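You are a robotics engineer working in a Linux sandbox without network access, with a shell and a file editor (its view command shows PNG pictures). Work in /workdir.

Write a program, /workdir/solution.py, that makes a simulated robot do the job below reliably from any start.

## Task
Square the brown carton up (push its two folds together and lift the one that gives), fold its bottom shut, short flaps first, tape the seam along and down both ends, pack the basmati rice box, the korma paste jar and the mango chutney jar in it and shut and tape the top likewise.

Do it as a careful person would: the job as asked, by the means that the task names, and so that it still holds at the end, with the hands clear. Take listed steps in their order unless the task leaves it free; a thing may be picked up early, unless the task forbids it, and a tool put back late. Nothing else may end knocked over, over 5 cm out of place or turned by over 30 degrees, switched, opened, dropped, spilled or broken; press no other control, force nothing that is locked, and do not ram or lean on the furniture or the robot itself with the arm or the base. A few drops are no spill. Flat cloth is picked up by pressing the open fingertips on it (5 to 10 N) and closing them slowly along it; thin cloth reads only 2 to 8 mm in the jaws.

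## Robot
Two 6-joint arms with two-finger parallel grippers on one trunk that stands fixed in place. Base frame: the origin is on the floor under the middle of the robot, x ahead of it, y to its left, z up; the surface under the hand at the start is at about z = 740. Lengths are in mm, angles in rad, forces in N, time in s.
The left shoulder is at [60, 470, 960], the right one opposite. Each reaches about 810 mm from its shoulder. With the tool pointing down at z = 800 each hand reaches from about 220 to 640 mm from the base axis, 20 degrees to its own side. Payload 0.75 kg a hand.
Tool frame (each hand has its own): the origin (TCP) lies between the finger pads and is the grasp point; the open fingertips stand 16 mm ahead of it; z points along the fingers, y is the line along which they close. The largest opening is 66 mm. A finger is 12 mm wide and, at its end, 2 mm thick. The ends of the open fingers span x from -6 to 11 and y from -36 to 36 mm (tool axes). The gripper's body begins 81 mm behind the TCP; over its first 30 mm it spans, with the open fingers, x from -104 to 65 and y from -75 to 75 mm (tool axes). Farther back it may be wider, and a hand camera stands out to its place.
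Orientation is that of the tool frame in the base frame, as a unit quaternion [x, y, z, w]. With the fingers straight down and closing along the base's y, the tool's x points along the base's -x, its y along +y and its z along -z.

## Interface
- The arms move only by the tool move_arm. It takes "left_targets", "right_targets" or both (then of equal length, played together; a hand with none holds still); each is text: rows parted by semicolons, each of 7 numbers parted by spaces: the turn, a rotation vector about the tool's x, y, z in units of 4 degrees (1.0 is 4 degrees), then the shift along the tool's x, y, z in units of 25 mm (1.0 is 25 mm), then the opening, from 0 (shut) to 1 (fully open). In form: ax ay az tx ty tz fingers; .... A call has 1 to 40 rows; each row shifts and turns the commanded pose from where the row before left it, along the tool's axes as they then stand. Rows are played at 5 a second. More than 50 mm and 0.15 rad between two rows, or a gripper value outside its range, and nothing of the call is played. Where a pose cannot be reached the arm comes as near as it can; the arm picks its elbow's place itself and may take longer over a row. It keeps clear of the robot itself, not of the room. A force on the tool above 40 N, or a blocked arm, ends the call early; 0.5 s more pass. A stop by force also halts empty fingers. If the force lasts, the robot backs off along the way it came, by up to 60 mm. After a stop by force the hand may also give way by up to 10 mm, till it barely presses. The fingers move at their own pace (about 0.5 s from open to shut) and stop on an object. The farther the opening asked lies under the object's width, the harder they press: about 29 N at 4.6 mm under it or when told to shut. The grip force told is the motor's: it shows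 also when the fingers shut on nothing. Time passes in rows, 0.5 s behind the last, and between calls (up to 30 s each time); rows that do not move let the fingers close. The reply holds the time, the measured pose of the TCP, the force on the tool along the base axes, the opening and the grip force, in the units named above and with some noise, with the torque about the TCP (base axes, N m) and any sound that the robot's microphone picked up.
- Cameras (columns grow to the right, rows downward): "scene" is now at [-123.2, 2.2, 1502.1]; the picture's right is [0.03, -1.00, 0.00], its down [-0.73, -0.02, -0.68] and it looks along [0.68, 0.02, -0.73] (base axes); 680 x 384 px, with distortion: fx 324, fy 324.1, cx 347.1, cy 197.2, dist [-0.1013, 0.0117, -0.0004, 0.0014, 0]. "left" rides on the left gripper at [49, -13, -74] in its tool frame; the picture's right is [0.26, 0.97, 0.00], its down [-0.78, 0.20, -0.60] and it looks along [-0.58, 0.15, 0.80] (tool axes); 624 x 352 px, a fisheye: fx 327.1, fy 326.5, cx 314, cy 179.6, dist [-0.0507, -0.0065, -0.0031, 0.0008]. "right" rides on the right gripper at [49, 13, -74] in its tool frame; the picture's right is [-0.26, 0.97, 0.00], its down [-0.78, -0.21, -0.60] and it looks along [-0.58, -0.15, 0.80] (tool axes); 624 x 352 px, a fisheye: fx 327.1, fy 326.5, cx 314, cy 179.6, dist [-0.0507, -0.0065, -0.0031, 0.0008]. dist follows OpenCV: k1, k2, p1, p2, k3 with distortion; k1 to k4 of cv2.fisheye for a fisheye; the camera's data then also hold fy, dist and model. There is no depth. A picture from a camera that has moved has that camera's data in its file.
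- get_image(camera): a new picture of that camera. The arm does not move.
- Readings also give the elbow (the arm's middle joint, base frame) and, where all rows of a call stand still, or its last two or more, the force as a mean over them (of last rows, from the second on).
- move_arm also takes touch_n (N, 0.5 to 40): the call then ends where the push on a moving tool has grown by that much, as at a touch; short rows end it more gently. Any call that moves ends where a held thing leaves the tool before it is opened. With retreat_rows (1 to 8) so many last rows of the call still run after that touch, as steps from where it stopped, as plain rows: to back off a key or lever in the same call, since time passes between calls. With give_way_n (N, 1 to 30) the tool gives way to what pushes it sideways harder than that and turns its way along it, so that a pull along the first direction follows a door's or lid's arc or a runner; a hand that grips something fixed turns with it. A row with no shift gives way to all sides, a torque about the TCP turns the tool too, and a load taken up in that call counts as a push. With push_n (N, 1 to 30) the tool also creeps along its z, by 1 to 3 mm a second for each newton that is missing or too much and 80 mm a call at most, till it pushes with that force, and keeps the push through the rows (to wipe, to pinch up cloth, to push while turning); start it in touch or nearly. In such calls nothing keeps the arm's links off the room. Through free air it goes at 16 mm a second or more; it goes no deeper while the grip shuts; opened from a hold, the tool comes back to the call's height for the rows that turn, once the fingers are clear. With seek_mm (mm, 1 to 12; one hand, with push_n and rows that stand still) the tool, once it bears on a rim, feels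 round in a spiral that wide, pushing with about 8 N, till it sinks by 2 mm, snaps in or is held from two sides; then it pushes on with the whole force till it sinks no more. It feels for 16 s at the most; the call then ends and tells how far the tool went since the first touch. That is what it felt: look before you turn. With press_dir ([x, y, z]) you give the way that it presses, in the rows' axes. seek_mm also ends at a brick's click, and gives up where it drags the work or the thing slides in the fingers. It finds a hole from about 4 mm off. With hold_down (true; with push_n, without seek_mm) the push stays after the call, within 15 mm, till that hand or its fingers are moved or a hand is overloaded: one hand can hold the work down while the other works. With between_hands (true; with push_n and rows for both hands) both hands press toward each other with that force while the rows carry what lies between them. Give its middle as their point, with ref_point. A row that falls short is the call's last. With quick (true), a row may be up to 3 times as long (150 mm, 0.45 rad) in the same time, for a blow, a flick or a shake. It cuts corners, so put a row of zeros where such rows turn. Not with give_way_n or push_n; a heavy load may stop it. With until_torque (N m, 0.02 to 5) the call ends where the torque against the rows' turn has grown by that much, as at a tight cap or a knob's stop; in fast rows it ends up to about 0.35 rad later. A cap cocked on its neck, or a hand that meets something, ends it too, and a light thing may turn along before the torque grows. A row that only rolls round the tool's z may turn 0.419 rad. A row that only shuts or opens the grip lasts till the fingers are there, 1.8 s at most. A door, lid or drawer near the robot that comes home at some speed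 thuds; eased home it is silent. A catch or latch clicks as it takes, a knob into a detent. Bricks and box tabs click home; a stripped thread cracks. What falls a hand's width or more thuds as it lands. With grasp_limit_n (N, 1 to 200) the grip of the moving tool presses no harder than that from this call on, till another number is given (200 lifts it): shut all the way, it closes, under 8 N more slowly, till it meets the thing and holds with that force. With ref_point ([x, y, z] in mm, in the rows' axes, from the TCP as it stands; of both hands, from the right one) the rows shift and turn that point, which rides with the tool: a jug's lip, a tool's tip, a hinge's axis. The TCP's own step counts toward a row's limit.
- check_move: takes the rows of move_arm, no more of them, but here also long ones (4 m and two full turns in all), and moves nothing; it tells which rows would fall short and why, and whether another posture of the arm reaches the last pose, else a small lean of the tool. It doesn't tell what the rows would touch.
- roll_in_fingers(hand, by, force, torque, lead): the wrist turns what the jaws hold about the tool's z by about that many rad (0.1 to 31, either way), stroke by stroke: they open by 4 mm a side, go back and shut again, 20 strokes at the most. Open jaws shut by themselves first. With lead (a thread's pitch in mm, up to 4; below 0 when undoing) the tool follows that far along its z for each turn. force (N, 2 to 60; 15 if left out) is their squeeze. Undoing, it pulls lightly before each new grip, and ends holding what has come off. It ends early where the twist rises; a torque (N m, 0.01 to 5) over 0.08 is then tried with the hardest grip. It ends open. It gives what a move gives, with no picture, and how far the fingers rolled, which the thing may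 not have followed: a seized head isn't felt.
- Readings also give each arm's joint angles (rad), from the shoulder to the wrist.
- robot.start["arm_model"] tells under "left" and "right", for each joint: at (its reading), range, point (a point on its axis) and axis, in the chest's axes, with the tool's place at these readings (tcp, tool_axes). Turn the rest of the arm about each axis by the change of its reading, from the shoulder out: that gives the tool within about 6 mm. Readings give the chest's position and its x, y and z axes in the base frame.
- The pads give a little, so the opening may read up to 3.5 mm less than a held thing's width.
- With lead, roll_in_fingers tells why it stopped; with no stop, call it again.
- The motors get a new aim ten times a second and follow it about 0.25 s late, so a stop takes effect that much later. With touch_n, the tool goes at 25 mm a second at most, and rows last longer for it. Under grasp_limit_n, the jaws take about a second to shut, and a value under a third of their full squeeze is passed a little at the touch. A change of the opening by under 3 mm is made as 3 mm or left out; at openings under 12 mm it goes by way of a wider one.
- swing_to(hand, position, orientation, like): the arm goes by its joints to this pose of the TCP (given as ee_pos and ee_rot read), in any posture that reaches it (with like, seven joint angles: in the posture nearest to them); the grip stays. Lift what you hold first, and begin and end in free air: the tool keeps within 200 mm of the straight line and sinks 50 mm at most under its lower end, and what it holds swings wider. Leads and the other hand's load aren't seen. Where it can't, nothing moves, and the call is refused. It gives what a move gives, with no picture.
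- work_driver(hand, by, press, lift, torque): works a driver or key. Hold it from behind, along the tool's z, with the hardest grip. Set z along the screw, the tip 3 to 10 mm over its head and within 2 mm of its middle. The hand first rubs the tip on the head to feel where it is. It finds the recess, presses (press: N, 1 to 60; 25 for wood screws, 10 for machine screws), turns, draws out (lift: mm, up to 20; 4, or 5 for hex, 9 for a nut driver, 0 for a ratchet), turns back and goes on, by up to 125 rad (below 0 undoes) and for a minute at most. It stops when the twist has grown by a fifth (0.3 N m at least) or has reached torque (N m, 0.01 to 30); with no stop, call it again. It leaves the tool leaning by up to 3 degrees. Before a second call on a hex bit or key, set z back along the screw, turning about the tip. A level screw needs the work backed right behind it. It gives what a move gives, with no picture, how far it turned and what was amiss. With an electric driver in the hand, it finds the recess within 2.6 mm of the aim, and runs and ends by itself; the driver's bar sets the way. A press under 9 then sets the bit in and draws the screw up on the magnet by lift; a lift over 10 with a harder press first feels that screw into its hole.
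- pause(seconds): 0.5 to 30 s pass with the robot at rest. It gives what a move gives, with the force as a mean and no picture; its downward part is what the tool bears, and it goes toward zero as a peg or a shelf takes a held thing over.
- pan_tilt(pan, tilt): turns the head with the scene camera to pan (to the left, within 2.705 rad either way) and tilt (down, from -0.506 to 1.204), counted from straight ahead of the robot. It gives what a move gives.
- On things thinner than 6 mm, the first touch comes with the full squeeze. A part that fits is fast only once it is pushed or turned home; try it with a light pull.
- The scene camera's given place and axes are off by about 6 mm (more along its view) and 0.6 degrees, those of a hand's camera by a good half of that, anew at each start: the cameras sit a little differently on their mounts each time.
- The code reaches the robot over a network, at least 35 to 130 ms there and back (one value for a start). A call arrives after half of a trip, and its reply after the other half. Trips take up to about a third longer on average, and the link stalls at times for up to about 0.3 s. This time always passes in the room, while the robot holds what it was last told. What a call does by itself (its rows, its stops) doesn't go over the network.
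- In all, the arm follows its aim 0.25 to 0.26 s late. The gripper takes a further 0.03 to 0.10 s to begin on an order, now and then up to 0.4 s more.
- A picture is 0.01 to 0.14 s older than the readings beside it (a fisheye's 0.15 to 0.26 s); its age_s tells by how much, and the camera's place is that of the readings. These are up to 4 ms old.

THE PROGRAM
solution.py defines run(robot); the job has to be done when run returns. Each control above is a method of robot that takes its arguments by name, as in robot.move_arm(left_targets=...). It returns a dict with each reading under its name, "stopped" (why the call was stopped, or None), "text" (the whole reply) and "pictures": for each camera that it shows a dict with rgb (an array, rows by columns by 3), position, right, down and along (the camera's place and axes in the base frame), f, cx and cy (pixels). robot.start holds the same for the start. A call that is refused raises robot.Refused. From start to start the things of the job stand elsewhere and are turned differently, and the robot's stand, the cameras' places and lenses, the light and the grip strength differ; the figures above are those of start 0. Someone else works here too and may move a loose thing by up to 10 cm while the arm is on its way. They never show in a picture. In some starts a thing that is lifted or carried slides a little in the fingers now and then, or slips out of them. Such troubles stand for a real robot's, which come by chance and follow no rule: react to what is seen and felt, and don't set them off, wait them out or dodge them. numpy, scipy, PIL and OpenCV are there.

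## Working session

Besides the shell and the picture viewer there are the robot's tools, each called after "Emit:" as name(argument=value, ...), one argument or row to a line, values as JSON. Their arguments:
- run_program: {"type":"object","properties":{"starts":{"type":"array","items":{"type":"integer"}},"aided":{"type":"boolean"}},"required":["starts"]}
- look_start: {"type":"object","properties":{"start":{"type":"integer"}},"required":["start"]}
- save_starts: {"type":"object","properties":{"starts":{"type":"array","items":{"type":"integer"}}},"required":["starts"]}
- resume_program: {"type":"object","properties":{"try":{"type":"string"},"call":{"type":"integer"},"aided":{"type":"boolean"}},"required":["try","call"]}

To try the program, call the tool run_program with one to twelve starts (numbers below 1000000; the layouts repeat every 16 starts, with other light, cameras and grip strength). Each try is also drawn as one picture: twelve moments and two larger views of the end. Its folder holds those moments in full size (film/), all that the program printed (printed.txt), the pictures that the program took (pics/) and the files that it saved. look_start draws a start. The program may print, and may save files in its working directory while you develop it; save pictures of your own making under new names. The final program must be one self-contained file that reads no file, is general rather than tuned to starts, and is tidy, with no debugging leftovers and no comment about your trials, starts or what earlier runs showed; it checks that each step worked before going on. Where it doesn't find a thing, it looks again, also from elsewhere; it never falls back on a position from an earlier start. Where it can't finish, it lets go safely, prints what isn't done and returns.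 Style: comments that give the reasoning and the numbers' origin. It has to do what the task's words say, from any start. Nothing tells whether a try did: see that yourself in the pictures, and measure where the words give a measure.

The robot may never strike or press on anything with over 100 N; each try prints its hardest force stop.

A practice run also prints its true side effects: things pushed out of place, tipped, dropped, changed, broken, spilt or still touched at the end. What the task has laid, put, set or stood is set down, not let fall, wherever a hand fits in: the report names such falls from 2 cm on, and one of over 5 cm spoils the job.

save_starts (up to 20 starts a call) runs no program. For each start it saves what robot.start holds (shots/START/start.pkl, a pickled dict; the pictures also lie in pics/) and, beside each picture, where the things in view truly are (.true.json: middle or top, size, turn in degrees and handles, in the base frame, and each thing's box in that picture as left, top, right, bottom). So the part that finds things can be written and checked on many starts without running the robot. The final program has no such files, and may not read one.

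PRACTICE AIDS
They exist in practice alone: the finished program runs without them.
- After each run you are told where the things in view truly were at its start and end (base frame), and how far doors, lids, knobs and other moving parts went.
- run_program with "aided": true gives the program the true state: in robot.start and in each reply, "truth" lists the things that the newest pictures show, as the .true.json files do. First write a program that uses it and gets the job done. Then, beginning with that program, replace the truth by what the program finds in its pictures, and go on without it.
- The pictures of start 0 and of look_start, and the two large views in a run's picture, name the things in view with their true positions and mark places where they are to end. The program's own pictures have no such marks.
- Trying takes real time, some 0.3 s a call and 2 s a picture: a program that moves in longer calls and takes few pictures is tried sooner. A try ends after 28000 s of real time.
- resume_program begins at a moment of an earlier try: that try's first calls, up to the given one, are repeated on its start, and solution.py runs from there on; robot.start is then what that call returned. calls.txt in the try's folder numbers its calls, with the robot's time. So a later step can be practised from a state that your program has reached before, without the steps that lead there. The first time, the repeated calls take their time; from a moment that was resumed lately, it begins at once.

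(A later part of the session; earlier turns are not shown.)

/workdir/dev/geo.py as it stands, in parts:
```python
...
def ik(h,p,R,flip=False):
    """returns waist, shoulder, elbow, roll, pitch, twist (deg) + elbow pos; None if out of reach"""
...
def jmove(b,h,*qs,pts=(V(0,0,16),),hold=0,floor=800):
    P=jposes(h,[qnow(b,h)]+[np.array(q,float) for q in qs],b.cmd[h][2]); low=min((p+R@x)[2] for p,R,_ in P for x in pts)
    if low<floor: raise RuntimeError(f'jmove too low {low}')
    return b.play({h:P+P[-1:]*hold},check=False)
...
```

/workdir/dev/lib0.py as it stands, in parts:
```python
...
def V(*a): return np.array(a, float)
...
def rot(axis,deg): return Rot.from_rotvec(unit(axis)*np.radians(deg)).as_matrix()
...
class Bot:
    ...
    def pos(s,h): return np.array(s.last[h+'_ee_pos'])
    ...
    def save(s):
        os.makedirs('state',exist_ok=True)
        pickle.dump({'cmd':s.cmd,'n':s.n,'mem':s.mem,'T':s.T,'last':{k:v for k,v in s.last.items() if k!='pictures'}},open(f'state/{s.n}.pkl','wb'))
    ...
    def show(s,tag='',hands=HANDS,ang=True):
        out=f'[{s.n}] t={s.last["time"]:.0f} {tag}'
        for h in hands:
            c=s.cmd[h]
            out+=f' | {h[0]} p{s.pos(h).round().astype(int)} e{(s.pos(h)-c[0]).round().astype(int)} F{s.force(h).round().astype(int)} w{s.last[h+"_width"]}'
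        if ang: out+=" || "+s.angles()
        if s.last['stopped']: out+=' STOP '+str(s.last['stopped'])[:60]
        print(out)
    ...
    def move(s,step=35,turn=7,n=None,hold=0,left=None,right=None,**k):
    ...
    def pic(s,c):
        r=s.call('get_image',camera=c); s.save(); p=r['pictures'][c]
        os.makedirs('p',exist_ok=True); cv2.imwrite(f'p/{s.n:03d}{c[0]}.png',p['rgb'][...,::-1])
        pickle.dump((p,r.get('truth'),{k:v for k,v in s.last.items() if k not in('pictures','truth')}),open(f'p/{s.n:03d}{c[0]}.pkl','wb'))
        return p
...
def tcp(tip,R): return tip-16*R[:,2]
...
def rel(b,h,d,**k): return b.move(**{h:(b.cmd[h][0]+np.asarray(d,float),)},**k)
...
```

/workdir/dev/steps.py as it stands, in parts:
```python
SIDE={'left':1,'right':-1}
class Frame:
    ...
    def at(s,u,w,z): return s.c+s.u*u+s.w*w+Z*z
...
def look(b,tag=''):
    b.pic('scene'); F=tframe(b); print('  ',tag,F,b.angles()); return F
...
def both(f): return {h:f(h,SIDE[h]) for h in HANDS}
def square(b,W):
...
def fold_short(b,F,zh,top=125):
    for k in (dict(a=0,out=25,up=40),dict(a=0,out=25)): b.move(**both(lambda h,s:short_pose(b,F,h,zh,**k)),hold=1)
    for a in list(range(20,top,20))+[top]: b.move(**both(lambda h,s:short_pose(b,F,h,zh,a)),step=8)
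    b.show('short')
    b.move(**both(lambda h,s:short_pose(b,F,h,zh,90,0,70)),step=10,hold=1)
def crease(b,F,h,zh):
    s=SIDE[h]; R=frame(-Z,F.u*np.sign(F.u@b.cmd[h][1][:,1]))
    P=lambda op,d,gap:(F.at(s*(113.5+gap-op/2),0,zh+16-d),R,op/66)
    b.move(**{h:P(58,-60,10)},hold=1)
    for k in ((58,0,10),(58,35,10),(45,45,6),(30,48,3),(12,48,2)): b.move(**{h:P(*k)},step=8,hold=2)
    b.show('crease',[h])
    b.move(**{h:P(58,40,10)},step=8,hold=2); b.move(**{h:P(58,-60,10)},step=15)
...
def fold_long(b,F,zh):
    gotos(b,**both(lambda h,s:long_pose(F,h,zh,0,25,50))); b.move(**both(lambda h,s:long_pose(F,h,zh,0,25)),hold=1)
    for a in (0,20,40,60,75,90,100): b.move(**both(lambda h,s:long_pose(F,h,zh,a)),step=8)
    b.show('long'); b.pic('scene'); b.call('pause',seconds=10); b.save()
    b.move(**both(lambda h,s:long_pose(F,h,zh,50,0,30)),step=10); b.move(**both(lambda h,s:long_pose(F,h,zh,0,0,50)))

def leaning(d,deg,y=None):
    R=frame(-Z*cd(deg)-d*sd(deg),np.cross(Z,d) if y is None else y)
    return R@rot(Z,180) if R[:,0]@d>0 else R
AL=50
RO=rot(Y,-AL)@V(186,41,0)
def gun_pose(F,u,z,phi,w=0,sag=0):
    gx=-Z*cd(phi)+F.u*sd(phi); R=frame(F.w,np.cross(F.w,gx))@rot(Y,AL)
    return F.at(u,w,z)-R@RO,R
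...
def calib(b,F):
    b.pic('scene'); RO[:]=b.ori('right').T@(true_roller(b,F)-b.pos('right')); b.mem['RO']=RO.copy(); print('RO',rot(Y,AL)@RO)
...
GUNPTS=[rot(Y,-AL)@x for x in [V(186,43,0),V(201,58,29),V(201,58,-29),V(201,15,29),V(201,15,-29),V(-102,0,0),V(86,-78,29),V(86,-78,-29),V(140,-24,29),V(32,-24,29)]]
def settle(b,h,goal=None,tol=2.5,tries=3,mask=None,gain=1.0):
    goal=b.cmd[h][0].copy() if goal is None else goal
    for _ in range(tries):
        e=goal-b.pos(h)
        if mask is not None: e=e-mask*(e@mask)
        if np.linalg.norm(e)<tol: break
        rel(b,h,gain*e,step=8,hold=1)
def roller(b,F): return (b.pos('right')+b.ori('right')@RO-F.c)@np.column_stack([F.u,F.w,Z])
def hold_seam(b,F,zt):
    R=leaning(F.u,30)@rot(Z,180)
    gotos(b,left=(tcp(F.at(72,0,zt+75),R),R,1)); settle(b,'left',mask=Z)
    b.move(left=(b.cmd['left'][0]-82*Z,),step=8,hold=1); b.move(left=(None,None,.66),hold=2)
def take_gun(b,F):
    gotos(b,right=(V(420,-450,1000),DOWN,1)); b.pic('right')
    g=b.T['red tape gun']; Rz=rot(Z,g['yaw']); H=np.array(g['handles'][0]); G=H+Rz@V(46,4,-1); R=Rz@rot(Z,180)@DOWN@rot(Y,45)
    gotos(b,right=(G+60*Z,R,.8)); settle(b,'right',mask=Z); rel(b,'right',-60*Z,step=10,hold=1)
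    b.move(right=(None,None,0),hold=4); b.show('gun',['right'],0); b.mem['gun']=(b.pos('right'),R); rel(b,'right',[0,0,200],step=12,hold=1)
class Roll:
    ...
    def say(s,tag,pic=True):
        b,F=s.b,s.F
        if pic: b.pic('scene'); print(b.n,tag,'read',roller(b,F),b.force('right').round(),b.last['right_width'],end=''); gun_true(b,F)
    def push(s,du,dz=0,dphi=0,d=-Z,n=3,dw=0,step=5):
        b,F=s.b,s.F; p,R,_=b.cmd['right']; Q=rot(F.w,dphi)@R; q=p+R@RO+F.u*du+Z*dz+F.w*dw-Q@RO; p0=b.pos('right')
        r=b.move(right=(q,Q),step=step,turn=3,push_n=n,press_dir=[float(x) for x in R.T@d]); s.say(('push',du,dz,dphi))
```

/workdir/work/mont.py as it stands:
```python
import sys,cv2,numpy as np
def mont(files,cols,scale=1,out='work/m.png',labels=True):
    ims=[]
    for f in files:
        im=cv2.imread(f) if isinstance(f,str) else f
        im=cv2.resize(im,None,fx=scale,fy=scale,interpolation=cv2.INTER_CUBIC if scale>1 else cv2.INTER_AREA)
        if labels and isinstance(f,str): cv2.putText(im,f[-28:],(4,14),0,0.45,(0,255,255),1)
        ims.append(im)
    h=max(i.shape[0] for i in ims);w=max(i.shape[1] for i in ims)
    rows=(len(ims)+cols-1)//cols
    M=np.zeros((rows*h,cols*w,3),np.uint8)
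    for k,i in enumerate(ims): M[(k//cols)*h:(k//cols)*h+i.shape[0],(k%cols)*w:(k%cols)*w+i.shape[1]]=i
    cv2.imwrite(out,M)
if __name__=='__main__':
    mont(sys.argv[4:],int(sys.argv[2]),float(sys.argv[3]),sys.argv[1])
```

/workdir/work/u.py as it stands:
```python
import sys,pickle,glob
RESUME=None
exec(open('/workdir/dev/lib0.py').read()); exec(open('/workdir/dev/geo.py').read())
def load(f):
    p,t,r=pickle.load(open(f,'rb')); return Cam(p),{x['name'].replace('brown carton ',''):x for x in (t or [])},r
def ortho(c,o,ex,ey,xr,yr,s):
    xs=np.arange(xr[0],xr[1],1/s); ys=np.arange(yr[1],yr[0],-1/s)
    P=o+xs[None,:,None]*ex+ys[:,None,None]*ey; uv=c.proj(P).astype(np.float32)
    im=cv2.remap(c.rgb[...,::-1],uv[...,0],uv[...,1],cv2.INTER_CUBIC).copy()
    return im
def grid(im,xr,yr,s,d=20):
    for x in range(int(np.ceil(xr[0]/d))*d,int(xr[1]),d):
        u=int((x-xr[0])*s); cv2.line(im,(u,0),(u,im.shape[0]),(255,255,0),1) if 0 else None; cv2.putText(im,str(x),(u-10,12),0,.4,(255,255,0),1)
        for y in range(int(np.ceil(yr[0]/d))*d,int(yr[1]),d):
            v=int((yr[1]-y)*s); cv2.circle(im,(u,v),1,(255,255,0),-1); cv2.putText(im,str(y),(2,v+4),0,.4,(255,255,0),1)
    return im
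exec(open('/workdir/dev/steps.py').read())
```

View /workdir/work/m.png

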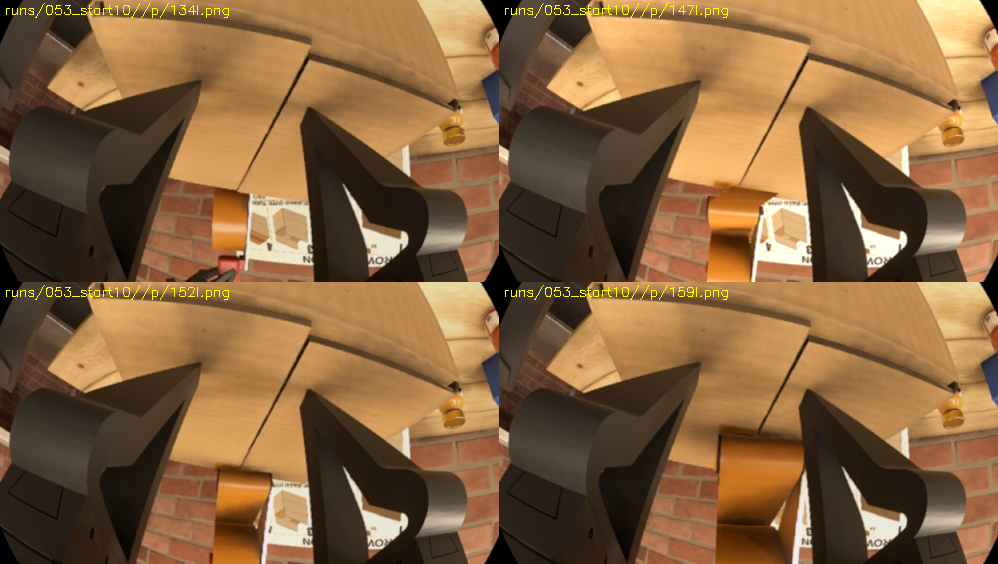

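```bash
cd /workdir; cat >> dev/steps.py <<'E'
def hold_side(b,F,zt):
    rel(b,'left',45*Z,step=12); R=leaning(F.w,45)@rot(Z,180)
    b.move(left=(tcp(F.at(45,52,zt+35),R),R,1),step=10,hold=1); settle(b,'left',mask=Z); rel(b,'left',-42*Z,step=8,hold=1)
E
cat > dev/e.py <<'E'
def run(robot):
    b=Bot(robot); T=b.T; F=look(b); zt=919; r=Roll(b,F)
    hold_side(b,F,zt); b.show('side'); look(b); b.pic('left')
    for k in range(3): r.push(29,dphi=16.5,dw=-2)
    print(b.last['text'][:200]); b.pic('left')
    def step(du,dz):
        rel(b,'right',F.u*du+Z*dz,step=4,hold=1); r.say((du,dz))
    step(18,0); step(18,-5); step(0,(zt-8)-roller(b,F)[2])
    r.push(0,-1,d=-F.u); r.push(0,-20,d=-F.u); r.push(0,-20,d=-F.u); r.push(0,-12,d=-F.u)
    step(25,0); step(20,0); step(20,0); step(20,10); step(0,90); b.pic('left')
E
./mk dev/e.py 053 159; python3 - <<'E'
exec(open('/workdir/work/u.py').read())
F=Frame((343,-42),49.5)
p,R=gun_pose(F,0,930,10); print((rot(F.w,16.5)@R@rot(Y,-AL))[:,0]@F.u)
for k in ((100,934,-40),(135,865,-40),(200,875,-40),(200,965,-40)): 
    p,R=gun_pose(F,*k); print(ik('right',p,R), np.linalg.norm(p-200*R[:,2]-V(60,-470,960)))
E
```

```text
0.4461978131098088
(array([ 92. ,  34.9,  45.9, -53. ,  87.4,  24.1]), array([  52.2, -249.5, 1171.9])) 578.5423772287596
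(array([ 94.8,  40.7,  48.8, -53.8,  84.4,  32.7]), array([  40. , -229.8, 1148.3])) 573.8006963075288
None 622.3892261687262
None 657.027363634134
```

```bash
cd /workdir; python3 - <<'E'
s=open('dev/e.py').read()
s=s.replace('dphi=16.5','dphi=-16.5').replace("    step(25,0); step(20,0); step(20,0); step(20,10); step(0,90); b.pic('left')","""    for k in range(4):
        b.move(right=(b.cmd['right'][0]+8*Z,rot(F.w,7)@b.cmd['right'][1]),turn=3,hold=1); r.say('away')
    b.move(right=(b.cmd['right'][0]+90*Z-40*F.u,rot(F.w,15)@b.cmd['right'][1]),turn=3,hold=1); b.pic('left'); look(b)""")
open('dev/e.py','w').write(s)
E
./mk dev/e.py 053 159
```

```text
(no output)
```

Emit:
resume_program(
  try="053_start10",
  call=159,
  aided=true,
)

```text
start 10: the program ran to its end; ended at 252 s after 13 calls; force stops 0; side effects: kit carton back bottom is still touched; kit gun is still touched; picture: runs/054_start10/film.png
truly, at the start (base frame, mm): brown carton middle [445.0, -55.0, 742.0], turned -90.0 degrees; basmati rice box middle [572.0, 280.0, 773.0], turned 40.0 degrees; brown carton inside top [400.0, -55.0, 818.0], turned -90.0 degrees; korma paste jar middle [610.0, 165.0, 773.0], turned 123.0 degrees; mango chutney jar middle [447.0, 241.0, 773.0], turned -113.0 degrees; brown carton left bottom flap middle [360.0, -20.0, 748.0], turned to 0.0 degrees (shut 90.0, open 0.0); brown carton front bottom flap middle [356.0, -55.0, 742.0], turned to 0.0 degrees (shut 90.0, open 0.0); lid middle [447.0, 241.0, 802.0], turned -113.0 degrees; brown carton left wall middle [445.0, -20.0, 748.0], turned to 2.0 degrees (shut 90.0, open 0.0); brown carton back bottom flap middle [356.0, -205.0, 751.0], turned to 0.0 degrees (shut 90.0, open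 0.0); brown carton back wall middle [445.0, -205.0, 751.0], turned to 178.0 degrees (shut 90.0, open 0.0); brown carton left top flap middle [530.0, -20.0, 748.0], turned to 0.0 degrees (shut 90.0, open 0.0); brown carton front top flap middle [534.0, -55.0, 742.0], turned to 0.0 degrees (shut 90.0, open 0.0); gold star middle [445.0, 395.0, 777.0], turned -90.0 degrees; brown carton back top flap middle [534.0, -205.0, 751.0], turned to 0.0 degrees (shut 90.0, open 0.0); wooden bead middle [380.0, 456.0, 752.0], turned 90.0 degrees
truly, at the end (base frame, mm): brown carton middle [285.0, -98.0, 866.0], turned -42.0 degrees; basmati rice box middle [572.0, 280.0, 773.0], turned 40.0 degrees; brown carton inside top [336.0, -41.0, 911.0], turned -42.0 degrees; korma paste jar middle [610.0, 165.0, 773.0], turned 123.0 degrees; mango chutney jar middle [447.0, 241.0, 773.0], turned -113.0 degrees; brown carton back bottom flap middle [367.0, -16.0, 917.0], turned to 90.4 degrees (shut 90.0, open 0.0); brown carton left bottom flap middle [283.0, 5.0, 913.0], turned to 90.4 degrees (shut 90.0, open 0.0); red tape gun middle [243.0, 65.0, 1053.0], turned -45.0 degrees; brown carton back wall middle [392.0, 12.0, 866.0], turned to 92.5 degrees (shut 90.0, open 0.0); brown carton front bottom flap middle [311.0, -69.0, 917.0], turned to 90.3 degrees (shut 90.0, open 0.0); brown carton left wall middle [256.0, 32.0, 866.0], turned to 87.5 degrees (shut 90.0, open 0.0); brown carton back top flap middle [392.0, 11.0, 778.0], turned to 1.9 degrees (shut 90.0, open 0.0); brown carton left top flap middle [255.0, 32.0, 781.0], turned to -1.2 degrees (shut 90.0, open 0.0); brown carton front top flap middle [286.0, -98.0, 778.0], turned to 0.7 degrees (shut 90.0, open 0.0);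 lid middle [447.0, 241.0, 802.0], turned -113.0 degrees; lid middle [610.0, 165.0, 802.0], turned 123.0 degrees
truly, parts that move: brown carton left bottom flap turns from 90 (shut) to 0 (open) degrees: 0 at the start, 0 to 90.4 on the way, 90.4 at the end; brown carton front bottom flap turns from 90 (shut) to 0 (open) degrees: 0 at the start, 0 to 90.3 on the way, 90.3 at the end; brown carton left wall turns from 90 (shut) to 0 (open) degrees: 2 at the start, 2 to 87.5 on the way, 87.5 at the end; brown carton back bottom flap turns from 90 (shut) to 0 (open) degrees: 0 at the start, 0 to 90.4 on the way, 90.4 at the end; brown carton back wall turns from 90 (shut) to 0 (open) degrees: 178 at the start, 92.5 to 178 on the way, 92.5 at the end; brown carton left top flap turns from 90 (shut) to 0 (open) degrees: 0 at the start, -1.3 to 0 on the way, -1.2 at the end; brown carton front top flap turns from 90 (shut) to 0 (open) degrees: 0 at the start, -1.4 to 1.6 on the way, 0.7 at the end; brown carton back top flap turns from 90 (shut) to 0 (open) degrees: 0 at the start, -0.1 to 3.7 on the way, 1.9 at the end
```

```bash
cd /workdir; ./last 4 0.6 | cut -c1-200; d=$(ls -dt runs/*/ | head -1); python3 work/mont.py work/m.png 3 0.8 $d/p/*l.png $(ls $d/p/*s.png | sed -n '5p;11p;$p')
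```

```text
runs/054_start10/
    c[340. -40.] psi50.0 bbf=90 btf=3 fbf=90 ftf=-1 lbf=90 ltf=-1 lw=88 rbf=92
[163] t=239 side | l p[348  34 938] e[ 1 -4 15] F[ 3 -3 15] w65.9 | r p[ 395  -53 1121] e[1 1 8] F[10 10  4] w22.0 || bbf=90 btf=2 fbf=90 ftf=1 lbf=90 ltf=-1 lw=88 rbf=91
    c[336. -41.] psi48.0 bbf=90 btf=2 fbf=90 ftf=1 lbf=90 ltf=-1 lw=88 rbf=91
    >> heard: rip
167 ('push', 29, 0, -16.5) read [ 28.2   7.8 922.5] [-2. -9.  3.] 21.6      phi -10 roller u36 w10 z934 (C w18 H w23)  box [  2.3  -1.9 911. ] 48.0
169 ('push', 29, 0, -16.5) read [ 40.7   5.6 914.2] [ 0. -9.  4.] 22.0      phi -34 roller u40 w12 z932 (C w18 H w23)  box [  2.4  -3.3 911. ] 48.0
    >> heard: rip
171 ('push', 29, 0, -16.5) read [ 62.9   5.3 900.5] [  3. -16.   3.] 23.4      phi -55 roller u59 w10 z929 (C w18 H w24)  box [  2.4  -3.3 911. ] 48.0
time: 251.9
left_ee_pos: [347.5, 33.8, 937.8]
left_ee_rot: [0.829, 0.399, -0.357, 0.161]
left_contact_force: [2.6, -2.1, 15.1]
left_moment: [0.37, 0.48, -0.22]
left_width: 65.9
left_grip_force: 0.0
le
Traceback (most recent call last):
  File "solution.py", line 324, in run
    try: _run(robot)
         ~~~~^^^^^^^
  File "solution.py", line 315, in run
    step(18,0); step(18,-5); step(0,(zt-8)-roller(b,F)[2])
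    ~~~~^^^^^^
  File "solution.py", line 314, in step
    rel(b,'right',F.u*du+Z*dz,step=4,hold=1); r.say((du,dz))
    ~~~^^^^^^^^^^^^^^^^^^^^^^^^^^^^^^^^^^^^^
  File "solution.py", line 91, in rel
    def rel(b,h,d,**k): return b.move(**{h:(b.cmd[h][0]+np.asarray(d,float),)},**k)
                               ~~~~~~^^^^^^^^^^^^^^^^^^^^^^^^^^^^^^^^^^^^^^^^^^^^^^
  File "solution.py", line 81, in move
    return s.play(plans,**k)
           ~~~~~~^^^^^^^^^^^
  File "solution.py", line 54, in play
    if bad and check: raise RuntimeError(f'{h} path: {bad}')
                      ^^^^^^^^^^^^^^^^^^^^^^^^^^^^^^^^^^^^^^
RuntimeError: right path: row 4 too far [ 184.   114.9 1089.6]
```

View /workdir/work/m.png

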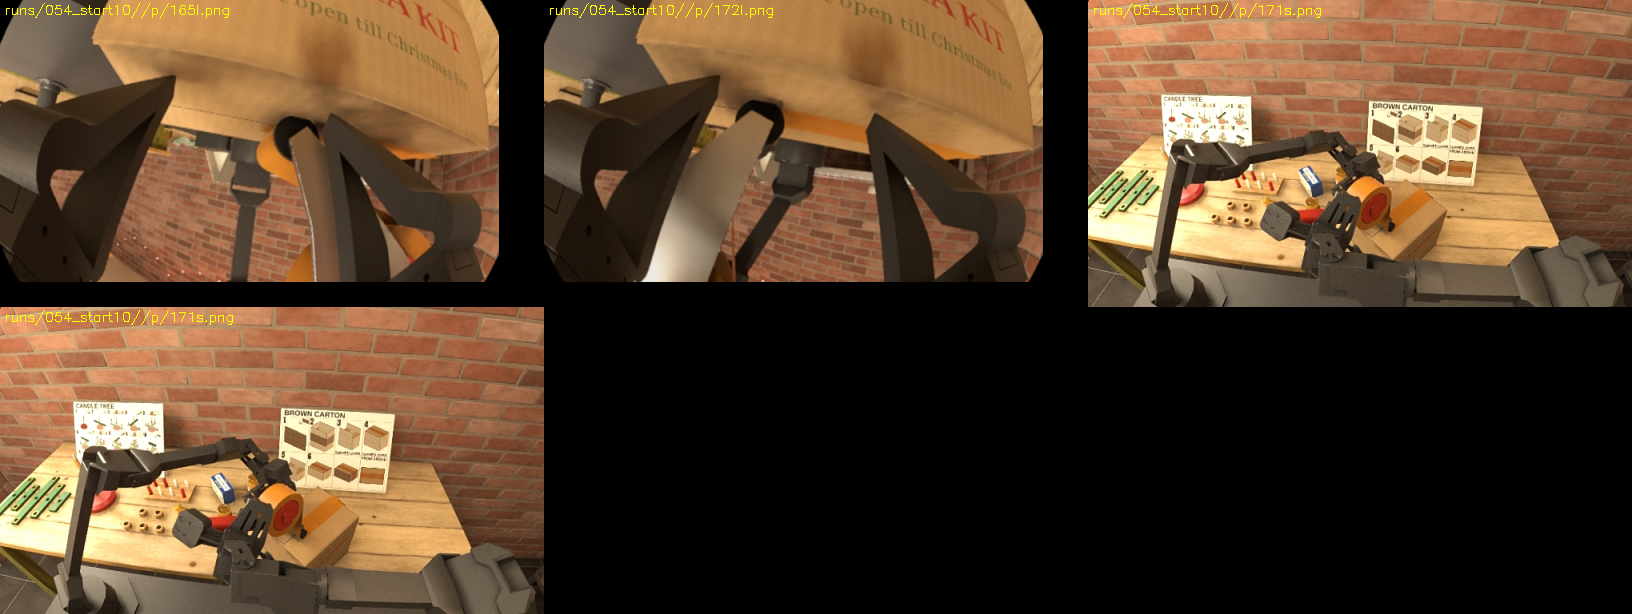

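```bash
cd /workdir; python3 - <<'E'
s=open('dev/steps.py').read()
s=s.replace('AL=50','AL=45')
s+='''
def nudge(b,F,du=0,dw=0,dz=0,dphi=0,push=None,step=5,hold=0):
    p,R,_=b.cmd['right']; Q=rot(F.w,dphi)@R; q=p+R@RO+F.u*du+Z*dz+F.w*dw-Q@RO
    k=dict(push_n=2,press_dir=[float(x) for x in R.T@push]) if push is not None else {}
    b.move(right=(q,Q),step=step,turn=3,hold=hold,**k)
    if push is not None: b.cmd['right'][0]=b.pos('right')+8*push; b.save()
def place(b,F,u,z,tries=2):
    for _ in range(tries):
        e=V(u,0,z)-roller(b,F)
        if np.linalg.norm(e)>3: nudge(b,F,*e,step=8,hold=1)
def tape1(b,F,zt):
    say=Roll(b,F).say
    p,R=gun_pose(F,-185,zt-20,25); jmove(b,'right',ik('right',p,R)[0],pts=GUNPTS,hold=1,floor=790); calib(b,F)
    place(b,F,-150,zt-52); say('start')
    nudge(b,F,du=-88-roller(b,F)[0],hold=1); say('wall')
    for _ in range(12):
        r=roller(b,F); say('up',False)
        if r[2]>zt+8: break
        nudge(b,F,dz=min(30,zt+14-r[2]),dw=-.5*r[1],step=4)
    say('over'); nudge(b,F,dphi=-15); nudge(b,F,dz=-10,push=-Z,step=3); say('down')
    for u in (-104,-45,15):
        r=roller(b,F); nudge(b,F,du=u-r[0],dw=-.7*r[1],push=-Z,step=6); say(u)
def tape2(b,F,zt):
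    say=Roll(b,F).say
    for u in (65,108):
        r=roller(b,F); nudge(b,F,du=u-r[0],dw=-.7*r[1],push=-Z,step=6); say(u)
    nudge(b,F,dz=22,du=10,hold=1); say('lift'); nudge(b,F,du=135-roller(b,F)[0],dphi=-50,hold=1); say('turned')
    place(b,F,140,zt-8); say('placed')
    nudge(b,F,du=92-roller(b,F)[0],hold=1); say('wall')
    for z in (-30,-55): r=roller(b,F); nudge(b,F,dz=zt+z-r[2],dw=-.5*r[1],step=4); say(z)
    nudge(b,F,du=35,hold=1); say('off')
    for k in range(3):
        b.move(right=(b.cmd['right'][0]+10*Z,rot(F.w,8)@b.cmd['right'][1]),turn=3,hold=1); say('away')
    b.move(right=(b.cmd['right'][0]+90*Z-40*F.u,rot(F.w,15)@b.cmd['right'][1]),turn=3,hold=1)
'''
open('dev/steps.py','w').write(s)
E
cat > dev/e.py <<'E'
def run(robot):
    b=Bot(robot); W=Frame((352,-85),50); zt=919
    b.show=lambda *a,**k:None
    square(b,W); F=look(b,'squared')
    fold_short(b,F,912); F=look(b,'short')
    for h,o in (('left','right'),('right','left')):
        b.move(**{o:(F.at(SIDE[o]*140,SIDE[o]*50,1020),)}); crease(b,F,h,912); F=look(b,'creased')
    b.move(**both(lambda h,s:(F.at(s*100,s*60,1025),)))
    fold_long(b,F,917); F=look(b,'long')
    hold_seam(b,F,zt); F=look(b); take_gun(b,F); print('gun',b.n)
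    tape1(b,F,zt); hold_side(b,F,zt); F=look(b); print('side',b.n); tape2(b,F,zt); look(b); b.pic('left')
E
./mk dev/e.py 026 53; python3 - <<'E'
exec(open('/workdir/work/u.py').read())
F=Frame((352,-85),52)
for k in ((108,950,10),(140,950,-40),(135,865,-40)): 
    p,R=gun_pose(F,*k); print(ik('right',p,R)[0], np.linalg.norm(p-200*R[:,2]-V(60,-470,960)))
E
```

```text
[55.  -3.3 92.9  7.  45.   4.2] 458.6082580939452
[ 95.6  23.1  64.2 -56.   80.1  30.3] 542.6153943787971
[ 95.2  24.   79.1 -59.4  71.2  43.8] 502.9931439140061
```

Emit:
resume_program(
  try="026_start10",
  call=53,
  aided=true,
)

```text
start 10: the program ran to its end; ended at 269 s after 125 calls; force stops 0; side effects: kit carton back bottom is still touched; kit gun is still touched; picture: runs/055_start10/film.png
truly, at the start (base frame, mm): brown carton middle [445.0, -55.0, 742.0], turned -90.0 degrees; basmati rice box middle [572.0, 280.0, 773.0], turned 40.0 degrees; brown carton inside top [400.0, -55.0, 818.0], turned -90.0 degrees; korma paste jar middle [610.0, 165.0, 773.0], turned 123.0 degrees; mango chutney jar middle [447.0, 241.0, 773.0], turned -113.0 degrees; brown carton left bottom flap middle [360.0, -20.0, 748.0], turned to 0.0 degrees (shut 90.0, open 0.0); brown carton front bottom flap middle [356.0, -55.0, 742.0], turned to 0.0 degrees (shut 90.0, open 0.0); lid middle [447.0, 241.0, 802.0], turned -113.0 degrees; brown carton left wall middle [445.0, -20.0, 748.0], turned to 2.0 degrees (shut 90.0, open 0.0); brown carton back bottom flap middle [356.0, -205.0, 751.0], turned to 0.0 degrees (shut 90.0, open 0.0); brown carton back wall middle [445.0, -205.0, 751.0], turned to 178.0 degrees (shut 90.0, open 0.0); brown carton left top flap middle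 [530.0, -20.0, 748.0], turned to 0.0 degrees (shut 90.0, open 0.0); brown carton front top flap middle [534.0, -55.0, 742.0], turned to 0.0 degrees (shut 90.0, open 0.0); gold star middle [445.0, 395.0, 777.0], turned -90.0 degrees; brown carton back top flap middle [534.0, -205.0, 751.0], turned to 0.0 degrees (shut 90.0, open 0.0); wooden bead middle [380.0, 456.0, 752.0], turned 90.0 degrees
truly, at the end (base frame, mm): brown carton middle [283.0, -120.0, 866.0], turned -41.0 degrees; basmati rice box middle [572.0, 280.0, 773.0], turned 40.0 degrees; brown carton inside top [333.0, -62.0, 911.0], turned -41.0 degrees; mango chutney jar middle [447.0, 241.0, 773.0], turned -113.0 degrees; brown carton back bottom flap middle [364.0, -37.0, 917.0], turned to 90.4 degrees (shut 90.0, open 0.0); red tape gun middle [212.0, 62.0, 1104.0], turned -52.0 degrees; brown carton left bottom flap middle [279.0, -17.0, 913.0], turned to 90.9 degrees (shut 90.0, open 0.0); brown carton back wall middle [389.0, -8.0, 866.0], turned to 92.5 degrees (shut 90.0, open 0.0); brown carton front bottom flap middle [308.0, -91.0, 917.0], turned to 90.3 degrees (shut 90.0, open 0.0); brown carton left wall middle [252.0, 10.0, 866.0], turned to 87.5 degrees (shut 90.0, open 0.0); brown carton right bottom flap middle [392.0, -111.0, 910.0], turned to 95.0 degrees (shut 90.0, open 0.0); brown carton back top flap middle [388.0, -9.0, 778.0], turned to 0.8 degrees (shut 90.0, open 0.0); brown carton left top flap middle [251.0, 10.0, 782.0], turned to -1.2 degrees (shut 90.0, open 0.0); brown carton front top flap middle [283.0, -119.0, 778.0], turned to 0.8 degrees (shut 90.0, open 0.0); lid middle [447.0, 241.0, 802.0], turned -113.0 degrees; carton leaflet middle [732.0, -130.0, 873.0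], turned -90.0 degrees
truly, parts that move: brown carton left bottom flap turns from 90 (shut) to 0 (open) degrees: 0 at the start, -7.2 to 170 on the way, 90.9 at the end; brown carton front bottom flap turns from 90 (shut) to 0 (open) degrees: 0 at the start, -4.9 to 90.3 on the way, 90.3 at the end; brown carton left wall turns from 90 (shut) to 0 (open) degrees: 2 at the start, 2 to 130.7 on the way, 87.5 at the end; brown carton back bottom flap turns from 90 (shut) to 0 (open) degrees: 0 at the start, -4.8 to 90.4 on the way, 90.4 at the end; brown carton back wall turns from 90 (shut) to 0 (open) degrees: 178 at the start, 49.3 to 178 on the way, 92.5 at the end; brown carton left top flap turns from 90 (shut) to 0 (open) degrees: 0 at the start, -1.4 to 0 on the way, -1.2 at the end; brown carton front top flap turns from 90 (shut) to 0 (open) degrees: 0 at the start, -1.9 to 3.3 on the way, 0.8 at the end; brown carton back top flap turns from 90 (shut) to 0 (open) degrees: 0 at the start, -1.2 to 3.7 on the way, 0.8 at the end
```

```bash
cd /workdir; ./last 4 0.6 | cut -c1-170 | sed 's/  */ /g'; d=$(ls -dt runs/*/ | head -1); python3 work/mont.py work/m.png 2 1 $(ls $d/p/*s.png | tail -6 | sed -n '1p;3p;6p') $d/p/*l.png
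```

```text
runs/055_start10/
 squared c[339. -87.] psi51.9 bbf=-2 fbf=-1 ftf=1 lbf=1 ltf=-1 lw=84 rtf=1 rw=84
 short c[336.5 -84. ] psi52.5 bbf=-1 btf=1 fbf=-1 lbf=58 ltf=-1 lw=87 rbf=65 rtf=1 rw=87
 creased c[333. -69.] psi56.3 bbf=1 btf=1 fbf=-1 lbf=100 ltf=-1 lw=87 rbf=63 rtf=1 rw=87
 creased c[342.5 -67.5] psi50.4 bbf=1 fbf=-1 ftf=1 lbf=91 ltf=-1 lw=87 rbf=95 rtf=1 rw=87
 long c[336. -68.] psi50.5 bbf=53 fbf=53 ftf=2 lbf=91 ltf=-1 lw=87 rbf=95 rtf=1 rw=87
 c[340. -63.5] psi50.3 bbf=90 btf=4 fbf=90 ftf=-2 lbf=91 ltf=-1 lw=87 rbf=95 rtf=1 rw=87
gun 127
RO [197.7 26.4 -3.1]
132 start read [-148. -1. 863.] [ 2. 0. -12.] 21.6 phi 22 roller u-150 w-2 z861 (C w3 H w7) box [ 3.3 -0.8 911. ] 50.0
134 wall read [-118.1 -0.9 865.1] [19. 1. -3.] 22.0 phi 17 roller u-124 w-1 z862 (C w0 H w1) box [ 3.3 -0.8 911. ] 50.0
 >> heard: rip
 >> heard: rip
138 over read [-89.2 1.4 939.6] [ 1. 0. -10.] 22.0 phi 20 roller u-96 w0 z936 (C w7 H w11) box [ 3.3 -0.8 911. ] 50.0
141 down read [-90.9 4.4 931.9] [14. 5. 4.] 21.6 phi 5 roller u-96 w6 z935 (C w9 H w12) box [ 3.3 -0.8 911. ] 50.0
143 -104 read [-104.2 2. 931.5] [8. 5. 0.] 21.6 phi 5 roller u-108 w6 z935 (C w7 H w8) box [ 3.3 -0.8 911. ] 50.0
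 >> heard: rip
145 -45 read [-45.9 0.7 930.7] [12. 7. 4.] 21.6 phi 6 roller u-50 w7 z934 (C w7 H w7) box [ 3.3 -0.8 911. ] 50.0
 >> heard: snap, rip, rip
147 15 read [ 15.5 0.9 929.3] [8. 7. 4.] 21.6 phi 5 roller u12 w8 z934 (C w7 H w6) box [ 3.3 -0.8 911. ] 50.0
 c[336. -63.5] psi48.8 bbf=90 btf=1 fbf=90 ftf=1 lbf=91 ltf=-1 lw=88 rtf=1 rw=88
side 151
 >> heard: rip
153 65 read [ 63.3 2.8 928.2] [5. 6. 6.] 21.6 phi 6 roller u63 w13 z935 (C w8 H w5) box [ 3.2 -0.8 911. ] 49.0
 >> heard: rip, rip
155 108 read [107.6 2.2 926.9] [-0. -3. 4.] 21.6 phi 7 roller u107 w11 z934 (C w5 H w1) box [ 3.2 -0.8 911. ] 49.0
157 lift read [113.9 -6.3 931.9] [ -5. -11. -11.] 21.6 phi 6 roller u114 w4 z940 (C w2 H w0) box [ 3.2 -0.8 911. ] 49.0
159 turned read [140.3 -3.3 930.9] [ 0. -9. -6.] 21.6 phi -43 roller u152 w8 z945 (C w3 H w-1) box [ 3.2 -0.8 911. ] 49.0
161 placed read [142.3 -1.3 910. ] [-2. 9. 1.] 21.6 phi -43 roller u156 w11 z923 (C w5 H w1) box [ 3.2 -0.8 911. ] 49.0
163 wall read [114.1 -3.5 897.1] [-6. 24. -1.] 22.0 phi -40 roller u132 w12 z908 (C w3 H w-3) box [ 3.2 -0.8 911. ] 49.0
165 -30 read [113.8 -3.7 889.1] [-6. 24. -2.] 22.0 phi -40 roller u131 w12 z900 (C w4 H w-2) box [ 3.2 -0.8 911. ] 49.0
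 >> heard: snap, rip, snap
167 -55 read [112.4 2.6 877. ] [-6. 18. 4.] 22.0 phi -41 roller u130 w15 z889 (C w6 H w-0) box [ 3.2 -0.8 911. ] 49.0
169 off read [122.1 4.9 879.3] [ 2. -18. -8.] 22.0 phi -41 roller u140 w15 z890 (C w11 H w8) box [ 3.2 -0.8 911. ] 49.0
171 away read [147.9 2.5 863. ] [-2. 23. -1.] 22.0 phi -35 roller u166 w16 z874 (C w12 H w10) box [ 3.2 -0.8 911. ] 49.0
173 away read [172.2 2.4 863.7] [-1. 23. -1.] 22.0 phi -27 roller u187 w15 z876 (C w12 H w11) box [ 3.2 -0.8 911. ] 49.0
175 away read [197.7 3.6 866.5] [-1. 23. 0.] 22.0 phi -19 roller u213 w15 z880 (C w13 H w12) box [ 3.2 -0.8 911. ] 49.0
 c[336. -63.5] psi48.8 bbf=90 btf=1 fbf=90 ftf=1 lbf=91 ltf=-1 lw=88 rtf=1 rw=88
```

View /workdir/work/m.png

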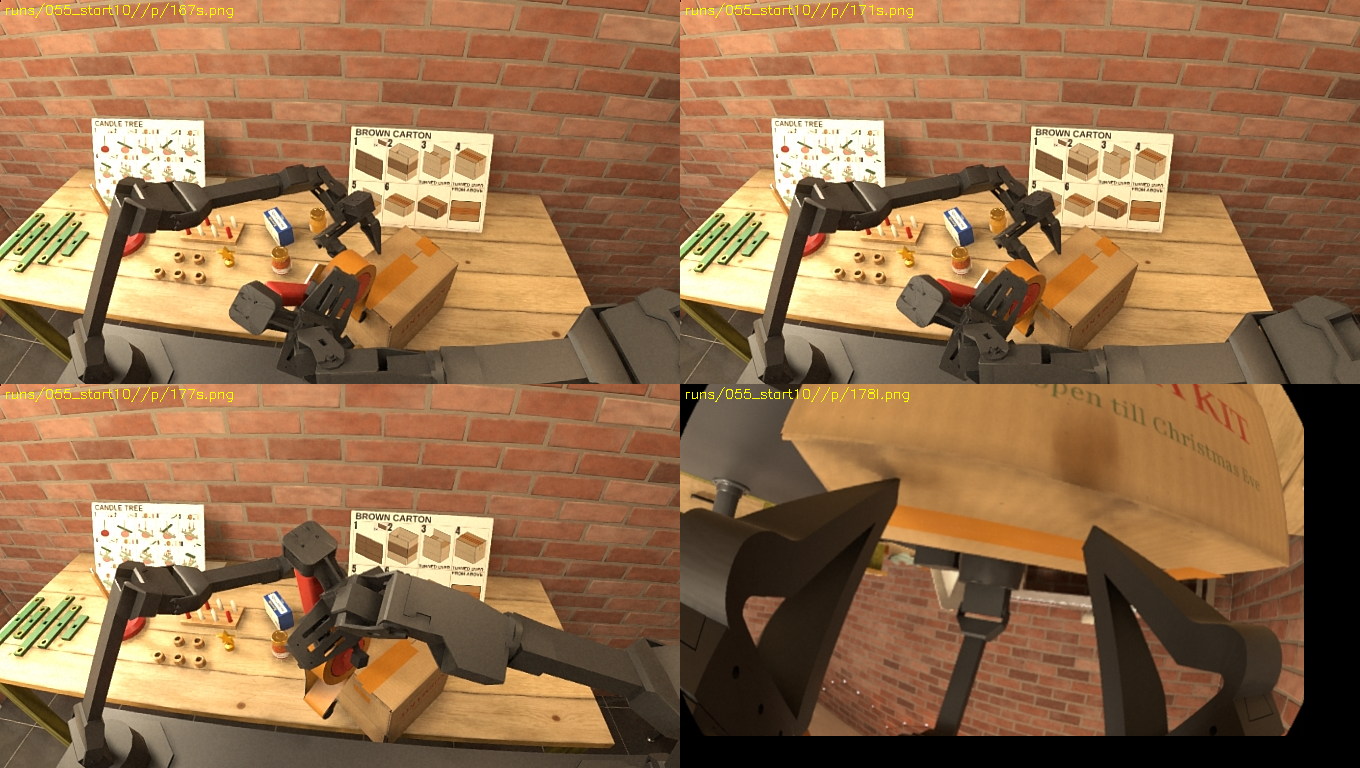

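```bash
cd /workdir; python3 - <<'E'
exec(open('/workdir/work/u.py').read())
RO[:]=rot(Y,-AL)@V(192,32,0)
for c,psi in (((336,-63),49),((352,-85),50),((352,-85),56),((352,-110),50),((352,-100),56),((370,-100),56)):
    F=Frame(c,psi); o=[]
    for k in ((135,940,-40),(140,925,-57),(140,910,-57),(95,865,-57),(140,836,-57),(-150,867,25),(-185,900,25)): 
        p,R=gun_pose(F,*k); o.append(np.linalg.norm(p-200*R[:,2]-V(60,-470,960)))
    print(c,psi,np.array(o).round(),(lambda p,R:p-200*R[:,2])(*gun_pose(F,140,836,-57)))
E
python3 - <<'E'
s=open('/workdir/dev/steps.py').read()
s=s.replace("k=dict(push_n=2,","k=dict(push_n=5,")
a=s.index("    nudge(b,F,dz=22,du=10,hold=1)")
s=s[:a]+'''    nudge(b,F,dz=22,du=10,hold=1); say('lift'); nudge(b,F,du=128-roller(b,F)[0],dphi=-40,hold=1); say('turned')
    nudge(b,F,dphi=-25,dz=zt-20-roller(b,F)[2],hold=1); say('placed')
    nudge(b,F,du=-10,push=-F.u,step=3); say('wall')
    for z in (-35,-50,-68): r=roller(b,F); nudge(b,F,dz=zt+z-r[2],dw=-.5*r[1],push=-F.u,step=4); say(z)
    nudge(b,F,du=25,hold=1); say('off')
    for k in range(4):
        b.move(right=(b.cmd['right'][0]+16*Z,rot(F.w,8)@b.cmd['right'][1]),turn=3,hold=1); say('away')
    b.move(right=(b.cmd['right'][0]+70*Z-40*F.u,rot(F.w,25)@b.cmd['right'][1]),turn=3,hold=1)
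'''
open('/workdir/dev/steps.py','w').write(s)
E
cat > dev/e.py <<'E'
def run(robot):
    b=Bot(robot); zt=919; F=look(b); F=Frame(F.c+8*F.w*-1,F.psi); tape2(b,F,zt); b.move(right=(b.cmd['right'][0]-150*Y,)); look(b)
E
./mk dev/e.py 055 151
```

```text
(336, -63) 49 [577. 602. 598. 553. 583. 476. 510.] [ -60.3   94.1 1044.4]
(352, -85) 50 [551. 573. 568. 524. 552. 492. 528.] [ -47.    65.2 1044.4]
(352, -85) 56 [520. 536. 531. 488. 514. 524. 561.] [ -60.5   22.7 1044.4]
(352, -110) 50 [529. 549. 545. 500. 528. 489. 526.] [ -47.    40.2 1044.4]
(352, -100) 56 [507. 522. 517. 474. 500. 522. 559.] [ -60.5    7.7 1044.4]
(370, -100) 56 [506. 518. 514. 471. 496. 538. 575.] [ -42.5    7.7 1044.4]
```

```bash
cd /workdir; ls; ls runs | tail -5; wc -l dev/*.py; cat mk; cat last
```

```text
__pycache__
dev
last
mk
pics
runs
shots
solution.py
start0
work
051_start10
052_start10
053_start10
054_start10
055_start10
    2 dev/e.py
  100 dev/geo.py
  110 dev/lib.py
   98 dev/lib0.py
  142 dev/steps.py
  452 total
#!/bin/bash
# mk exp.py [run call]
cd /workdir
if [ -n "$2" ]; then r=$(basename $(ls -d runs/$2* | head -1)); echo "RESUME=('$r',$3)" > solution.py; else echo "RESUME=None" > solution.py; fi
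cat ${LIB:-dev/lib0.py dev/geo.py dev/steps.py} $1 >> solution.py
cat >> solution.py <<'EOT'
_run=run
def run(robot):
    import sys,traceback
    old=sys.stdout; sys.stdout=open('log.txt','w',buffering=1)
    try: _run(robot)
    except Exception: traceback.print_exc(file=sys.stdout)
    sys.stdout=old
EOT
python3 -m py_compile solution.py
#!/bin/bash
# last [cols scale]: log of the newest run, and a sheet of its pictures
cd /workdir; d=$(ls -dt runs/*/ | head -1); echo $d; cat $d/log.txt
rm -f work/m.png; ls $d/p/*.png >/dev/null 2>&1 && python3 work/mont.py work/m.png ${1:-3} ${2:-1} $d/p/*.png
```

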